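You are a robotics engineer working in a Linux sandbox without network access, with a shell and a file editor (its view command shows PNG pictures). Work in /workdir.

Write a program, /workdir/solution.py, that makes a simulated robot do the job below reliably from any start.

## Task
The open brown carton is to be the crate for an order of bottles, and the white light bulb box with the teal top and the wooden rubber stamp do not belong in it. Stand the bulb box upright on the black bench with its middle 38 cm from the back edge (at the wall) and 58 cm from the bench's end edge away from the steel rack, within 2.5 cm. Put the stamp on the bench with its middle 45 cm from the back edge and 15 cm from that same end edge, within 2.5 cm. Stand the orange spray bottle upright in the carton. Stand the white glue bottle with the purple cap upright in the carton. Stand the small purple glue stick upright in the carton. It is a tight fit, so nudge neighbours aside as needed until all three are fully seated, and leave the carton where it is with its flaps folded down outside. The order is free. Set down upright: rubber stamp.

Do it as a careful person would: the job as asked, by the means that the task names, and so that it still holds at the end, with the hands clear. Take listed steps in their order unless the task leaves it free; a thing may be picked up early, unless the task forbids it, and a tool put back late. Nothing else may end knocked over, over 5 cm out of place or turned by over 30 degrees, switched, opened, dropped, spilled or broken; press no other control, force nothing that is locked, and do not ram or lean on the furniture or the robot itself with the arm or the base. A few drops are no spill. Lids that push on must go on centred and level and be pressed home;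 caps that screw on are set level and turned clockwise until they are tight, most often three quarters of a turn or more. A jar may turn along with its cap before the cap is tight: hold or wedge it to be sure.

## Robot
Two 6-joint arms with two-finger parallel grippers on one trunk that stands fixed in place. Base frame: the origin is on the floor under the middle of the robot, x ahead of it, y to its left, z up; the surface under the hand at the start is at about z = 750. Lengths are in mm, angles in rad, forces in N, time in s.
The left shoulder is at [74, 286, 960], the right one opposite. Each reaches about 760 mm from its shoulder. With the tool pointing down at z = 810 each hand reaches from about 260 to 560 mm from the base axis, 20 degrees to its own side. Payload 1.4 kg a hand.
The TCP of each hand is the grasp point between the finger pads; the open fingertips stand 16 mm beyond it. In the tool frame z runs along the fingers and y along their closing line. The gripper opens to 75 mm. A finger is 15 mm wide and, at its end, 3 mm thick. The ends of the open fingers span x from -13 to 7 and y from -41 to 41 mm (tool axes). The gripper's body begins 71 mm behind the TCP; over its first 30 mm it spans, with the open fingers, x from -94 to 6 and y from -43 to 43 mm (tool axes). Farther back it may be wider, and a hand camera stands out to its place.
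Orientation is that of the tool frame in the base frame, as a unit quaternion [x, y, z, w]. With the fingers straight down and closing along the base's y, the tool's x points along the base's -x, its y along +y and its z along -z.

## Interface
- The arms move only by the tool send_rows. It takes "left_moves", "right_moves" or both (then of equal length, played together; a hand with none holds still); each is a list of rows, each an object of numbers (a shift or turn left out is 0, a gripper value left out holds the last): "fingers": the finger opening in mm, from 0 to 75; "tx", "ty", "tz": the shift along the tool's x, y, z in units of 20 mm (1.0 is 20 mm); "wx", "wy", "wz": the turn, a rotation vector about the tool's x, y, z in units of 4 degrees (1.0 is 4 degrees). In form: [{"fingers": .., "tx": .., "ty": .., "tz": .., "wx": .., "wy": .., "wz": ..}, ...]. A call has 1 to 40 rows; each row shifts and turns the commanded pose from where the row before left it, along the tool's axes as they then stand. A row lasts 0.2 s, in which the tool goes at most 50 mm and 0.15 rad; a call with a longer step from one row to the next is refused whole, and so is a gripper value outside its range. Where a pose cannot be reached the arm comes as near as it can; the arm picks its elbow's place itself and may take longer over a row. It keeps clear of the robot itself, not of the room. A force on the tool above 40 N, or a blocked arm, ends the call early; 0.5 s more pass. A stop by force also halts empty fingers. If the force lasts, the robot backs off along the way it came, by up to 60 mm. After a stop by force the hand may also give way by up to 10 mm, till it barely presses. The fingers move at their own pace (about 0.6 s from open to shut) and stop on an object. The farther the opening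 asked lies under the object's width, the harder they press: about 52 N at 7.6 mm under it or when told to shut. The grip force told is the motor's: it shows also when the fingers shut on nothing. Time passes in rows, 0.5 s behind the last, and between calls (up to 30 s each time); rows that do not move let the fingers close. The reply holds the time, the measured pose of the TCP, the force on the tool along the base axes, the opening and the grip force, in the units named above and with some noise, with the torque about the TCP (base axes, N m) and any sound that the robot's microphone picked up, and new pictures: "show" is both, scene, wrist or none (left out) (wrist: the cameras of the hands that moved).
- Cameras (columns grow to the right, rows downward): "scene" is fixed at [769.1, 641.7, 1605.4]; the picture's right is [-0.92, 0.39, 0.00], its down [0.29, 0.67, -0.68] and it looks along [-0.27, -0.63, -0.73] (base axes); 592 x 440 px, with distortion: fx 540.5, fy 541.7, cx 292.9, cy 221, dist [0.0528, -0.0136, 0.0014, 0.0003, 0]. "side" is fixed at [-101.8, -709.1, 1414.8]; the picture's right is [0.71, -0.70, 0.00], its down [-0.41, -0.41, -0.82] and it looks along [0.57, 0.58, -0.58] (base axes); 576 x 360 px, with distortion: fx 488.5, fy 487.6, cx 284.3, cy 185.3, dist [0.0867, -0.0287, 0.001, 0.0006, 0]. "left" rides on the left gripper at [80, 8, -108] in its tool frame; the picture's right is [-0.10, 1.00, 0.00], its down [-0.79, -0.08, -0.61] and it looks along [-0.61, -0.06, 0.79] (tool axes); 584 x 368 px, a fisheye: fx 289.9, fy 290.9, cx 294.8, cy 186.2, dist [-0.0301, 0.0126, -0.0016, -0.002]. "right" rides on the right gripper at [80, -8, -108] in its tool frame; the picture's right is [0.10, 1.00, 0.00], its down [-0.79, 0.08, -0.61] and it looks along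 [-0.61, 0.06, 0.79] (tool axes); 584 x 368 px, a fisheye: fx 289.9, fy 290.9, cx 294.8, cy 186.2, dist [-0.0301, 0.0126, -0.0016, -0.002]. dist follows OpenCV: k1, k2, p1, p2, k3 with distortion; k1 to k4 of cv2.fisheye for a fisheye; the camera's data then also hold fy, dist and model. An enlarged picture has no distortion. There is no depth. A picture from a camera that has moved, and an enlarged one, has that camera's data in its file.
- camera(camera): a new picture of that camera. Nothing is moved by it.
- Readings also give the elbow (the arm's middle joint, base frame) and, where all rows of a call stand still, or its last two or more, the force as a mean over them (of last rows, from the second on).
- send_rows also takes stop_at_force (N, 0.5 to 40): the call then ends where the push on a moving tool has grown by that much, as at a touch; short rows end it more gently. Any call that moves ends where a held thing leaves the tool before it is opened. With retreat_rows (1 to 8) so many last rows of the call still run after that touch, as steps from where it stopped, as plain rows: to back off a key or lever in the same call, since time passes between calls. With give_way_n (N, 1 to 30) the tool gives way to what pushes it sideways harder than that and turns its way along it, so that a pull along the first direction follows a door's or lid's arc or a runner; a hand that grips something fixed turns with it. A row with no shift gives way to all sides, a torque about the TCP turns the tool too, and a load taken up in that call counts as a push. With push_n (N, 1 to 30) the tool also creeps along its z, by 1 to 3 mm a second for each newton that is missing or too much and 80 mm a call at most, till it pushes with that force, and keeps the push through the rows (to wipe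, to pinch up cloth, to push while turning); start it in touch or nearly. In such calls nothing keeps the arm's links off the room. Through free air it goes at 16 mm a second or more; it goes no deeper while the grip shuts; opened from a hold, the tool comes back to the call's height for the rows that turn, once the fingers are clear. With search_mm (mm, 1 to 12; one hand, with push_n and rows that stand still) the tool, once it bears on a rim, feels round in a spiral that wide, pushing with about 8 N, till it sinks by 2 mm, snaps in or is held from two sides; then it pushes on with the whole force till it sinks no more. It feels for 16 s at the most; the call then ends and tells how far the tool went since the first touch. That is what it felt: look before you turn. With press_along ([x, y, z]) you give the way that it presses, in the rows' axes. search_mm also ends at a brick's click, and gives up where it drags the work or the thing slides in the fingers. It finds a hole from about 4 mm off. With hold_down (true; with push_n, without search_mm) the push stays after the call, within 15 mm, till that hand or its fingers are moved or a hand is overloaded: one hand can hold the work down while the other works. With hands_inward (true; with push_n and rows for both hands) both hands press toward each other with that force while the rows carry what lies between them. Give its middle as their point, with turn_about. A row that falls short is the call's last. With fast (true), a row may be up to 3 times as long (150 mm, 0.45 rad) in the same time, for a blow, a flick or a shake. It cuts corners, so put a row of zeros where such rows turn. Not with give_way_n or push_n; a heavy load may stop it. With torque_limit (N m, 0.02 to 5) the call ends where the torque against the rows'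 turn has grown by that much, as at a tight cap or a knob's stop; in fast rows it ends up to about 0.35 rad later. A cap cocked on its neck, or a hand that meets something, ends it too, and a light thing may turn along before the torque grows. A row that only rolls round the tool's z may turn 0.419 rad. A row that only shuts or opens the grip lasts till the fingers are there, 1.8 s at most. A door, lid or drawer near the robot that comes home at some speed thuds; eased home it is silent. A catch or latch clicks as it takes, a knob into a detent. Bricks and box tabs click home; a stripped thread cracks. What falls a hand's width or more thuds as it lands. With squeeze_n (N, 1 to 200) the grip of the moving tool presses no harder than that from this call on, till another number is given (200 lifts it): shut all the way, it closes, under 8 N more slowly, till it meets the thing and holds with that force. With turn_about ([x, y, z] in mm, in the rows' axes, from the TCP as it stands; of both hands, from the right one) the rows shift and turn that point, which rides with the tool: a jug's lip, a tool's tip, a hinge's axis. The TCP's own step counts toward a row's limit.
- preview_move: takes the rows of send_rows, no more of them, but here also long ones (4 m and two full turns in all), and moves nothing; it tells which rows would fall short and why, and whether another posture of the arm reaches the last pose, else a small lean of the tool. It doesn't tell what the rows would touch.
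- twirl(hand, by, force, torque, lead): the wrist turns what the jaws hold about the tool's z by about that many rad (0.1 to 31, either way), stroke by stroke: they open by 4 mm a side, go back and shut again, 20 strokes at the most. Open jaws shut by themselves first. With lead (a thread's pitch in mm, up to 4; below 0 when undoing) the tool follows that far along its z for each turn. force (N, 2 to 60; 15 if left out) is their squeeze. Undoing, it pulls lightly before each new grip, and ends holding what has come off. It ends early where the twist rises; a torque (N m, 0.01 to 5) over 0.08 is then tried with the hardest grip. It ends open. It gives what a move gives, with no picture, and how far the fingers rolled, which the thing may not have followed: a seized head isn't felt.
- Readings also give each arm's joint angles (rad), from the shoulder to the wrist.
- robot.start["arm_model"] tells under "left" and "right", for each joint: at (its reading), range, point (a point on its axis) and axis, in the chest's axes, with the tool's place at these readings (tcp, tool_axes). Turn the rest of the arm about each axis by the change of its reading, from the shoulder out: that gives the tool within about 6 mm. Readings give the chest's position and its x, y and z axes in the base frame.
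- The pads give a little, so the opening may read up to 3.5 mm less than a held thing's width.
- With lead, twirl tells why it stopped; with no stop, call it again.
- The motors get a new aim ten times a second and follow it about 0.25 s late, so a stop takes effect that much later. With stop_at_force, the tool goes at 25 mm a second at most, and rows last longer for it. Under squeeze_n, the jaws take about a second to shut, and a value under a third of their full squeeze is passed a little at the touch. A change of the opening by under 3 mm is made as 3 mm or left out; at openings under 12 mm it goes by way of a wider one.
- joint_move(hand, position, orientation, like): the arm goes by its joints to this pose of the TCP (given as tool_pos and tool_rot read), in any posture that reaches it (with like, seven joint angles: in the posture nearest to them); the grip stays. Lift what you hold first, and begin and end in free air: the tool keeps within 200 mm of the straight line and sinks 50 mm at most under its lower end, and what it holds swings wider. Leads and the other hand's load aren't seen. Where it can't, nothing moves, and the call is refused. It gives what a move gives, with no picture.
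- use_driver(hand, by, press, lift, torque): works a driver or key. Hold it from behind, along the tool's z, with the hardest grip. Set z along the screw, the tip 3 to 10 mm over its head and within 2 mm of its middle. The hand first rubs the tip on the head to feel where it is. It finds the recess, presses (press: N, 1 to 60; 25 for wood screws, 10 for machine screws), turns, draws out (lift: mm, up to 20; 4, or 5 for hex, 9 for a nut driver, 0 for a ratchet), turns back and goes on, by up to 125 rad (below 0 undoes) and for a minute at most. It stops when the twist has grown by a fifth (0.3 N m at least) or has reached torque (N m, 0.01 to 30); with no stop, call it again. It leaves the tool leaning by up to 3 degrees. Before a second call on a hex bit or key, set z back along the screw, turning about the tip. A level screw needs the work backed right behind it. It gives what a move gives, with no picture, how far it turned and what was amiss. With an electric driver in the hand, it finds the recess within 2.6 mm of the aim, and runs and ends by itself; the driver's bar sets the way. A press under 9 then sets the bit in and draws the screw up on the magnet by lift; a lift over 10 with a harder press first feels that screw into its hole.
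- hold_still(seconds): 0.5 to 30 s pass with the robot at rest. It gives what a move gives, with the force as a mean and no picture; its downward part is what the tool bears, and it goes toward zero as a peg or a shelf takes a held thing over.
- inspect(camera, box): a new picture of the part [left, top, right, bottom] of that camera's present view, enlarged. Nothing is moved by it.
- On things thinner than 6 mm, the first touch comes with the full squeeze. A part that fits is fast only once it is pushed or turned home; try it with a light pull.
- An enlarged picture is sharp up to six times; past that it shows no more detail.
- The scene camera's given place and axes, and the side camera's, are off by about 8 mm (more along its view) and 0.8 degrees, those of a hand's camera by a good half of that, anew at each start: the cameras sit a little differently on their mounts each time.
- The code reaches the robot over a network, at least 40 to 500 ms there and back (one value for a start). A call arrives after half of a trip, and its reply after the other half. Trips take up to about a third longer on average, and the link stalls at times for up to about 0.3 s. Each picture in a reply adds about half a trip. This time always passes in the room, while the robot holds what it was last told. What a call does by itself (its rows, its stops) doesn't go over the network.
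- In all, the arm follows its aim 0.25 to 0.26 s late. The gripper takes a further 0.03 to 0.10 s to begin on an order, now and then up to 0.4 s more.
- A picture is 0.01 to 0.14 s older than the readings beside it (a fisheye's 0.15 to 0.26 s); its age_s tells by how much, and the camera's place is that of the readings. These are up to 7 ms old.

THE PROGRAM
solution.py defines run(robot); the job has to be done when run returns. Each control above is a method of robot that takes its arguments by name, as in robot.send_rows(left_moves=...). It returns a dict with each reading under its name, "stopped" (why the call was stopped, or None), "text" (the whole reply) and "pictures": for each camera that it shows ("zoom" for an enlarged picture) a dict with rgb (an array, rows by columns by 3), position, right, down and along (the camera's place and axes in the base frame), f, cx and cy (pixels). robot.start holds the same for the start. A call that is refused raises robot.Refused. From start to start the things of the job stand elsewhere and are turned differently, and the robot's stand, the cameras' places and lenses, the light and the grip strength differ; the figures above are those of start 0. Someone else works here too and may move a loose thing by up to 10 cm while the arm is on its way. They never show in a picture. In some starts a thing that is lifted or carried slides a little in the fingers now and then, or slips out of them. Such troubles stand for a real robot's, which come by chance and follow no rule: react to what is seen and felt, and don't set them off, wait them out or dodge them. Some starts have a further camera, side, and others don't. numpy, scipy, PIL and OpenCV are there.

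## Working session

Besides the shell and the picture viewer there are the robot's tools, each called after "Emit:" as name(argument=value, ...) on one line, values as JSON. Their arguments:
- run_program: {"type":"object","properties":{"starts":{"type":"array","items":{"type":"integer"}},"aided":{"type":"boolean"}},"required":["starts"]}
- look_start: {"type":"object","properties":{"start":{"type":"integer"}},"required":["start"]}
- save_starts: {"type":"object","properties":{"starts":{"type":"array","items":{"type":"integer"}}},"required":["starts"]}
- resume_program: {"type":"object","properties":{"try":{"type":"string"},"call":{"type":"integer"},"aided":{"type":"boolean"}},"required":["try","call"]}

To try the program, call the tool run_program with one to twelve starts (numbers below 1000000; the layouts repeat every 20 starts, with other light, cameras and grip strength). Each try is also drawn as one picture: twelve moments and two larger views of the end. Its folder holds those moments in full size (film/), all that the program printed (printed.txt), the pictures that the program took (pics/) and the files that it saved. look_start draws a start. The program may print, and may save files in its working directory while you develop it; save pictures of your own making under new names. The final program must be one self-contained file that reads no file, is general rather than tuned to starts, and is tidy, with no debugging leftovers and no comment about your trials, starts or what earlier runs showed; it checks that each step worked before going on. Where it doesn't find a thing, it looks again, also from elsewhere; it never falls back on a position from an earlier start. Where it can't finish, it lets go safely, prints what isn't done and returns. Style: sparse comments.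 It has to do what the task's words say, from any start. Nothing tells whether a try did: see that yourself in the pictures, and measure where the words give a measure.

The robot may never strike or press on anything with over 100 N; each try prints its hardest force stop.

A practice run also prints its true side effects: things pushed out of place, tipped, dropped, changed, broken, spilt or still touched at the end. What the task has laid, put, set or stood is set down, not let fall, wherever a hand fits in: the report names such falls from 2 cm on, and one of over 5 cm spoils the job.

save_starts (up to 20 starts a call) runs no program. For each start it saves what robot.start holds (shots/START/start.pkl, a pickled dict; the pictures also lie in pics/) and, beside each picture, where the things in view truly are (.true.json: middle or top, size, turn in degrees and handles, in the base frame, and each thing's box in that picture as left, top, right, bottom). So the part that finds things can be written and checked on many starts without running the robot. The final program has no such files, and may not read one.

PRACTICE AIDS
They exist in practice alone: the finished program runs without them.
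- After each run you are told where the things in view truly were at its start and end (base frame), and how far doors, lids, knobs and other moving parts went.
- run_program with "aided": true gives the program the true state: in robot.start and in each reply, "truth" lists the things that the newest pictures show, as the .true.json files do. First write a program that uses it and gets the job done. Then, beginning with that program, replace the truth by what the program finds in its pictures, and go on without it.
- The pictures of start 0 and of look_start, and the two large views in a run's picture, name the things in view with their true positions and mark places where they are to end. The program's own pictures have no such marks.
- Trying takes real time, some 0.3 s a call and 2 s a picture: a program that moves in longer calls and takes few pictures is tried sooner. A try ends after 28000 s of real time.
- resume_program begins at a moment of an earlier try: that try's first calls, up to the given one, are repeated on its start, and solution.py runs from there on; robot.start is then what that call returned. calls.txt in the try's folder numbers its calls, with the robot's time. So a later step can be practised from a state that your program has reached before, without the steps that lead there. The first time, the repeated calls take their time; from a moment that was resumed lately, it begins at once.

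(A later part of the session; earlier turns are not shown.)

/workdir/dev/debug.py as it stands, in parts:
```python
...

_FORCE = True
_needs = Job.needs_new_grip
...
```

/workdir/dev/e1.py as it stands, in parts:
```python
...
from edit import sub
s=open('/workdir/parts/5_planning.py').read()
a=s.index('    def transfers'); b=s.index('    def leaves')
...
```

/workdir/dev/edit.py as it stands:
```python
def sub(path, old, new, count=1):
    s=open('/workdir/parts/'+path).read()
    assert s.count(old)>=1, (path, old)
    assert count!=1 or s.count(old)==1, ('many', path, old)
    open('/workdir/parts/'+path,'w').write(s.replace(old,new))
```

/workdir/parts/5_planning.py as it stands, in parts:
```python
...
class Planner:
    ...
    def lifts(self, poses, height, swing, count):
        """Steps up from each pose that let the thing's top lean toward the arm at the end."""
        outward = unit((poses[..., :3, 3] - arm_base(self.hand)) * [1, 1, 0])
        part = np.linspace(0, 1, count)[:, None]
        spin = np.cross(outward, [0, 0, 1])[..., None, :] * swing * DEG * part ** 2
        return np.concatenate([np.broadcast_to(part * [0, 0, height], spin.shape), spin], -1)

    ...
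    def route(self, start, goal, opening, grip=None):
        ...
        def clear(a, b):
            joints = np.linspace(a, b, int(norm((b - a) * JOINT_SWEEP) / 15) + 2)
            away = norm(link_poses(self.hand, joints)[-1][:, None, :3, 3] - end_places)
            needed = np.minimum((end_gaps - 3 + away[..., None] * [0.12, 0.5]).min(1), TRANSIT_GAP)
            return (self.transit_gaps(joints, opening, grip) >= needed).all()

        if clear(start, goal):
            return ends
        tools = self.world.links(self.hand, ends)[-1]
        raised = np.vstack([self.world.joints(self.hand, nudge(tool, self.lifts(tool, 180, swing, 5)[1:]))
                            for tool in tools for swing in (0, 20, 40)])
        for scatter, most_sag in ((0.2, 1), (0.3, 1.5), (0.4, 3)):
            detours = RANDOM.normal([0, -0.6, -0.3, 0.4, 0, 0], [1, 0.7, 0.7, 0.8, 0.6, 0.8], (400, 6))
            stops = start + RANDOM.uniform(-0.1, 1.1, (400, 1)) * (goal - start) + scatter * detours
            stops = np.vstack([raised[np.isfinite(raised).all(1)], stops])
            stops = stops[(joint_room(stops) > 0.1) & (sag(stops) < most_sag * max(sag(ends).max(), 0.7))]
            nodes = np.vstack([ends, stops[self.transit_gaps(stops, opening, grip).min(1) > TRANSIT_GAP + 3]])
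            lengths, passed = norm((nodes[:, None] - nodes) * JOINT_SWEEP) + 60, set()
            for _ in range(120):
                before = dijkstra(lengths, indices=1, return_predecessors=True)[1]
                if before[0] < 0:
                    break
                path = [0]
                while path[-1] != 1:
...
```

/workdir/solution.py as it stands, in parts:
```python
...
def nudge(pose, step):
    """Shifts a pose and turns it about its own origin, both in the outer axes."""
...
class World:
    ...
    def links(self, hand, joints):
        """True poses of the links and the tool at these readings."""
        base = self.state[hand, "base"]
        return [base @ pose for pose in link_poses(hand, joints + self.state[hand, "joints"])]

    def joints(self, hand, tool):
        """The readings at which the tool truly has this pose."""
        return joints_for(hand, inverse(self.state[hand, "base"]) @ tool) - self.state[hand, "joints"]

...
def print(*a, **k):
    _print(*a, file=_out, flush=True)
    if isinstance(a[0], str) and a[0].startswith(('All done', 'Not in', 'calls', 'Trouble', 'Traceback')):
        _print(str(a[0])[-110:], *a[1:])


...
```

```bash
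cd /workdir/dev; cat > e3.py <<'EOF'
from edit import sub
f='5_planning.py'
sub(f,'''        tools = self.world.links(self.hand, ends)[-1]
        raised = np.vstack([self.world.joints(self.hand, nudge(tool, self.lifts(tool, 180, swing, 5)[1:]))
                            for tool in tools for swing in (0, 20, 40)])
''','')
sub(f,'''            stops = np.vstack([raised[np.isfinite(raised).all(1)], stops])
''','')
EOF
python e3.py; cd ..; sed -i 's/^_FORCE = True/_FORCE = False/' dev/debug.py; ./build.sh; grep -c "" solution.py; grep -n "DEBUG\|log_move\|crashed" solution.py; awk 'length>120' solution.py; python -c "import ast;ast.parse(open('solution.py').read())"; python -m pyflakes solution.py 2>&1 | head; grep -n "#" solution.py; cat parts/3_vision.py
```

```text
1982
python3.13: No module named pyflakes
27:# ---------------------------------------------------------------- poses
96:# ---------------------------------------------------------------- arm kinematics
146:# ---------------------------------------------------------------- solid models
288:    period: int  # degrees of turn after which it looks the same
289:    sides: int = 180  # degrees from one side that it can lie on to the next
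329:# The bench's frame: the origin is the corner between the back edge and the free end edge.
338:# ---------------------------------------------------------------- pictures
557:# ---------------------------------------------------------------- what is known of the bench
565:FOUND = 0.5  # the share of a thing's outline that shows it to be there
566:BLOOM = 1.0  # pixels by which a light background eats into the dark bench
974:# ---------------------------------------------------------------- planning
1366:# ---------------------------------------------------------------- moving a soft arm
1483:# ---------------------------------------------------------------- the job
1486:POST = np.array([-0.7, -0.7, 2.0, 1.37, 0.87, -1.8])  # out of the way, the camera toward the bench
1511:    # ---- seeing
1608:    # ---- moving
1667:    # ---- getting to know the bench
1727:    # ---- choosing the next move
1791:    # ---- moving one thing
# ---------------------------------------------------------------- pictures

def grey_gains(rgb):
    """Channel gains that make the picture's commonest near-grey neutral."""
    pixels = cv2.blur(rgb, (5, 5)).astype(np.float32)[::3, ::3].reshape(-1, 3)
    logs = np.log(pixels[(pixels.mean(1) > 20) & (pixels.max(1) < 245)] + 2)
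    logs -= logs.mean(1, keepdims=True)
    cast = np.zeros(3)
    for radius in (0.25, 0.15, 0.08, 0.05, 0.05):
        near = norm(logs - cast) < radius
        if near.sum() > 20:
            cast = logs[near].mean(0)
    return np.exp(-cast).astype(np.float32)


def tints(pixels):
    logs = np.log(pixels + 6)
    return logs[..., 0] - logs[..., 1], logs[..., 1] - logs[..., 2], pixels.mean(-1)


def likeness(pixels, colour):
    """How well pixels agree with a model colour, from 0 to 1."""
    red, yellow, light = tints(pixels)
    if colour == CARD:
        return (expit((red - 0.08) / 0.03) * expit((0.55 - red) / 0.06)
                * expit((yellow - 0.15) / 0.05) * expit((1.0 - yellow) / 0.15))
    if colour == ORANGE:
        return expit((red - 0.2) / 0.04) * expit((yellow - 0.7) / 0.15) * expit((light - 18) / 4)
    if colour == WHITE:
        return expit((0.38 - np.hypot(red, yellow)) / 0.05) * expit((light - 28) / 6)
    if colour == PURPLE:
        return expit((red - 0.12) / 0.05) * expit((-yellow - 0.3) / 0.07)
    if colour == TEAL:
        return expit((-red - 0.2) / 0.04) * expit((0.12 - yellow) / 0.04)
    return (expit((red - 0.2) / 0.03) * expit((0.6 - red) / 0.05)
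            * expit((yellow - 0.2) / 0.05) * expit((0.95 - yellow) / 0.08))


def cast_rays(bodies, rays):
    """Depth, colour and body of the first hit; the bodies are (solid, pose in the camera)."""
    depth = np.full(len(rays), np.inf)
    colour, owner = np.full(len(rays), NOTHING), np.full(len(rays), -1)
    for index, (solid, pose) in enumerate(bodies):
        eye, local = inverse(pose)[:3, 3], rays @ pose[:3, :3]
        for part in solid.parts:
            offset = part.centre - eye
            near = np.nonzero(offset @ offset - (local @ offset) ** 2 < part.radius ** 2)[0]
            if not len(near):
                continue
            slope = local[near] @ part.planes[:, :3].T + 1e-12
            reach = -(part.planes[:, :3] @ eye + part.planes[:, 3]) / slope
            enter = np.where(slope < 0, reach, -np.inf).max(1)
            hit = (enter < np.where(slope > 0, reach, np.inf).min(1)) & (enter > 0) & (enter < depth[near])
            near = near[hit]
            depth[near], colour[near], owner[near] = enter[hit], part.colour, index
    return depth, colour, owner


@dataclass
class Outline:
    """Points on a body's visible outline: in its own frame, and in the picture."""
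    points: np.ndarray
    pixels: np.ndarray
    normals: np.ndarray
    depth: np.ndarray
    colour: np.ndarray

    def __len__(self):
        return len(self.depth)

    def __getitem__(self, keep):
        return Outline(*[field[keep] for field in vars(self).values()])


class View:
    """One picture, with the arms' readings at that time."""

    def __init__(self, camera, picture, gains, joints, openings):
        self.camera, self.joints, self.openings = camera, joints, openings
        self.image = picture["rgb"].astype(np.float32) * gains
        self.size = np.array(self.image.shape[1::-1])
        self.focal = np.array([picture["f"], picture.get("fy", picture["f"])])
        self.middle = np.array([picture["cx"], picture["cy"]])
        self.lens, self.dist = picture.get("model"), picture.get("dist")
        self.unsteadiness = np.repeat([0.6, 0.12 * DEG] if camera in SIDES else [0.2, 0.01 * DEG], 3)
        self.pose = None

    def distort(self, flat):
        square = (flat ** 2).sum(-1, keepdims=True)
        if self.lens == "fisheye":
            return flat * np.polyval([*self.dist[::-1], 1], np.minimum(square, 2.3))
        if self.lens == "radial":
            k1, k2, p1, p2, k3 = self.dist
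            square = np.minimum(square, 1.0)
            return (flat * (np.polyval([k3, k2, k1, 1], square) + 2 * (flat @ [p2, p1])[..., None])
                    + square * [p2, p1])
        return flat

    def project(self, points):
        if self.lens == "fisheye":
            off = norm(points[..., :2]) + 1e-9
            flat = points[..., :2] * (np.minimum(np.arctan2(off, points[..., Z]), 1.5) / off)[..., None]
        else:
            flat = points[..., :2] / np.maximum(points[..., Z:], 1e-3)
        return self.distort(flat) * self.focal + self.middle

    def rays(self, pixels):
        flat = wanted = (pixels - self.middle) / self.focal
        for _ in range(4):
            flat = flat + wanted - self.distort(flat)
        if self.lens == "fisheye":
            angle = norm(flat)[:, None] + 1e-9
            return np.hstack([flat * np.sin(angle) / angle, np.cos(angle)])
        return unit(np.hstack([flat, np.ones((len(flat), 1))]))

    def shows(self, pixels):
        inside = ((pixels > 4) & (pixels < self.size - 5)).all(-1)
        return inside & (norm(pixels - self.middle) < self.focal[0]) if self.lens == "fisheye" else inside

    def sample(self, pixels, image=None):
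        return cv2.remap(self.image if image is None else image, pixels.astype(np.float32), None,
                         cv2.INTER_LINEAR, borderMode=cv2.BORDER_REPLICATE)

    def silhouette(self, part, pose, spacing):
        corners = apply(pose, part.corners)
        ahead = unit(corners.mean(0))
        if ahead[Z] < 0.2 or (corners @ ahead).min() < 10:
            return None
        right = unit(np.cross([0, 1, 0], ahead))
        flat = corners @ np.stack([right, np.cross(ahead, right)], 1) / (corners @ ahead)[:, None]
        loop = cv2.convexHull((1000 * flat).astype(np.float32), returnPoints=False)[:, 0]
        loop = np.append(loop, loop[0])
        run = np.append(0, np.cumsum(norm(np.diff(unit(corners[loop]), axis=0)))) * self.focal[0]
        marks = np.arange(spacing / 2, run[-1], spacing)
        edge = np.searchsorted(run, marks) - 1
        along = np.diff(part.corners[loop], axis=0)[edge]
        points = part.corners[loop[edge]] + along * ((marks - run[edge]) / np.diff(run)[edge])[:, None]
        seen = apply(pose, points)
        pixels = self.project(seen)
        tangent = self.project(apply(pose, points + 0.01 * along)) - pixels + 1e-12
        return points, pixels, unit(tangent[:, ::-1] * [1, -1]), norm(seen), np.full(len(seen), part.colour)

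    def outline(self, bodies, index):
        """Where that body's colours end in this picture, if the bodies lie as given."""
        solid, pose = bodies[index]
        extent = norm(solid.high - solid.low) * self.focal[0] / norm(apply(pose, solid.centre[None])[0])
        pieces = [self.silhouette(part, pose, np.clip(extent / 40, 2, 9))
                  for part in solid.parts if part.colour != PLAIN]
        pieces = [piece for piece in pieces if piece is not None]
        if not pieces:
            return []
        line = Outline(*[np.concatenate(field) for field in zip(*pieces)])
        line = line[self.shows(line.pixels)]
        if not len(line):
            return []
        probes = line.pixels + np.array([-1.2, 1.2, 4.0])[:, None, None] * line.normals
        depth, colour, owner = [a.reshape(3, -1) for a in cast_rays(bodies, self.rays(probes.reshape(-1, 2)))]
        own = (owner[0] == index) & (colour[0] == line.colour) & (depth[0] > line.depth - 40)
        behind = (depth[1:] > line.depth - 6).all(0) | ((owner[1] == index) & (line.colour != WHITE))
        return line[own & behind & (colour[1] != line.colour)]

    def edges(self, line, spread):
        """How far along each normal the colour truly ends, and the evidence for it."""
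        reach = np.ceil(min(2.2 * np.max(spread), 45)) + 2
        steps = np.arange(-reach, reach + 0.1, 0.5)
        probes = line.pixels[:, None] + steps[:, None] * line.normals[:, None]
        across = line.normals[:, None, ::-1] * [1, -1]
        profile = sum(self.sample(probes + k * across) for k in (-1, 0, 1)) / 3
        alike = np.zeros(profile.shape[:2])
        for colour in np.unique(line.colour):
            alike[line.colour == colour] = likeness(profile[line.colour == colour], colour)
        drop = profile[:, 2:-6] - profile[:, 6:-2]
        contrast, steps, scale = norm(drop), steps[4:-4], 3 + 0.1 * profile[:, 2:-6].mean(-1)
        by_light = np.isin(line.colour, (WHITE, WOOD))[:, None]
        darker = np.where((line.colour == WOOD)[:, None], contrast, drop.mean(-1))
        ends = np.maximum(1 - alike[:, 8:], by_light * expit(3 * (darker / scale - 1.2)))
        evidence = alike[:, :-8] * ends * contrast / (contrast + 1.7 * scale)
        best = (evidence * np.exp(-0.2 * (steps / np.reshape(spread, (-1, 1))) ** 2)).argmax(1)
        rows = np.arange(len(line))
        window = np.clip(best[:, None] + np.arange(-2, 3), 1, len(steps) - 2)
        peak = window[rows, contrast[rows[:, None], window].argmax(1)]
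        before, at, after = (contrast[rows, peak + k] for k in (-1, 0, 1))
        fine = np.clip(0.5 * (before - after) / np.minimum(before - 2 * at + after, -1e-6), -1, 1)
        return steps[peak] + 0.5 * fine, np.clip(evidence[rows, best] / 0.35, 0, 1)

    def patches(self, colour):
        """Middles and areas of the patches of a colour."""
        mask = (likeness(cv2.blur(self.image, (3, 3)), colour) > 0.5).astype(np.uint8)
        _, _, stats, middles = cv2.connectedComponentsWithStats(mask)
        return middles[1:], stats[1:, cv2.CC_STAT_AREA]

    def match(self, bodies, index, reach):
        """How well a body's colours agree with the picture, and the shift that suits them best."""
        solid, pose = bodies[index]
        corners = self.project(apply(pose, solid.corners))
        if not self.shows(corners).any():
            return np.nan, np.zeros(2)
        step = max(1.0, np.ptp(corners, axis=0).max() / 32)
        pad = int(reach / step) + 1
        axes = [np.arange(low - (pad + 4) * step, high + (pad + 4) * step, step)
                for low, high in zip(corners.min(0), corners.max(0))]
        wide = np.stack(np.meshgrid(*axes), -1)
        grid = wide[pad:-pad, pad:-pad]
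        _, colour, owner = [a.reshape(grid.shape[:2])
                            for a in cast_rays(bodies, self.rays(grid.reshape(-1, 2)))]
        seen, shown, scores = self.sample(wide), self.shows(grid), []
        for shade in {part.colour for part in solid.parts} - {PLAIN}:
            own = ((owner == index) & (colour == shade) & shown).astype(np.float32)
            near, far = (cv2.dilate(own, np.ones((n, n), np.uint8)) for n in (3, 7))
            border = (far - near) * (colour != shade) * ((owner != index) | (colour != PLAIN)) * shown
            if own.sum() > 10 and border.any():
                template = own / own.sum() - border / border.sum()
                scores.append(cv2.matchTemplate(likeness(seen, shade), template, cv2.TM_CCORR))
        if not scores:
            return np.nan, np.zeros(2)
        _, score, _, best = cv2.minMaxLoc((np.mean(scores, 0) + np.min(scores, 0)) / 2)
        return score, (np.array(best) - pad) * step
```

```bash
cd /workdir && cp solution.py dev/final_v6.py && rm -rf parts_v6 && cp -r parts parts_v6 && python - <<'EOF'
import random
random.seed(); lay=list(range(20)); random.shuffle(lay)
s=[random.randrange(200,49000)*20+l for l in lay]
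print(s[:12]); print(s[12:]); print([x%20 for x in s])
EOF
```

```text
[536268, 82623, 137793, 35366, 219941, 473375, 442497, 740885, 98102, 75289, 853236, 407531]
[911598, 52112, 979434, 831610, 904419, 294224, 936260, 198707]
[8, 3, 13, 6, 1, 15, 17, 5, 2, 9, 16, 11, 18, 12, 14, 10, 19, 4, 0, 7]
```

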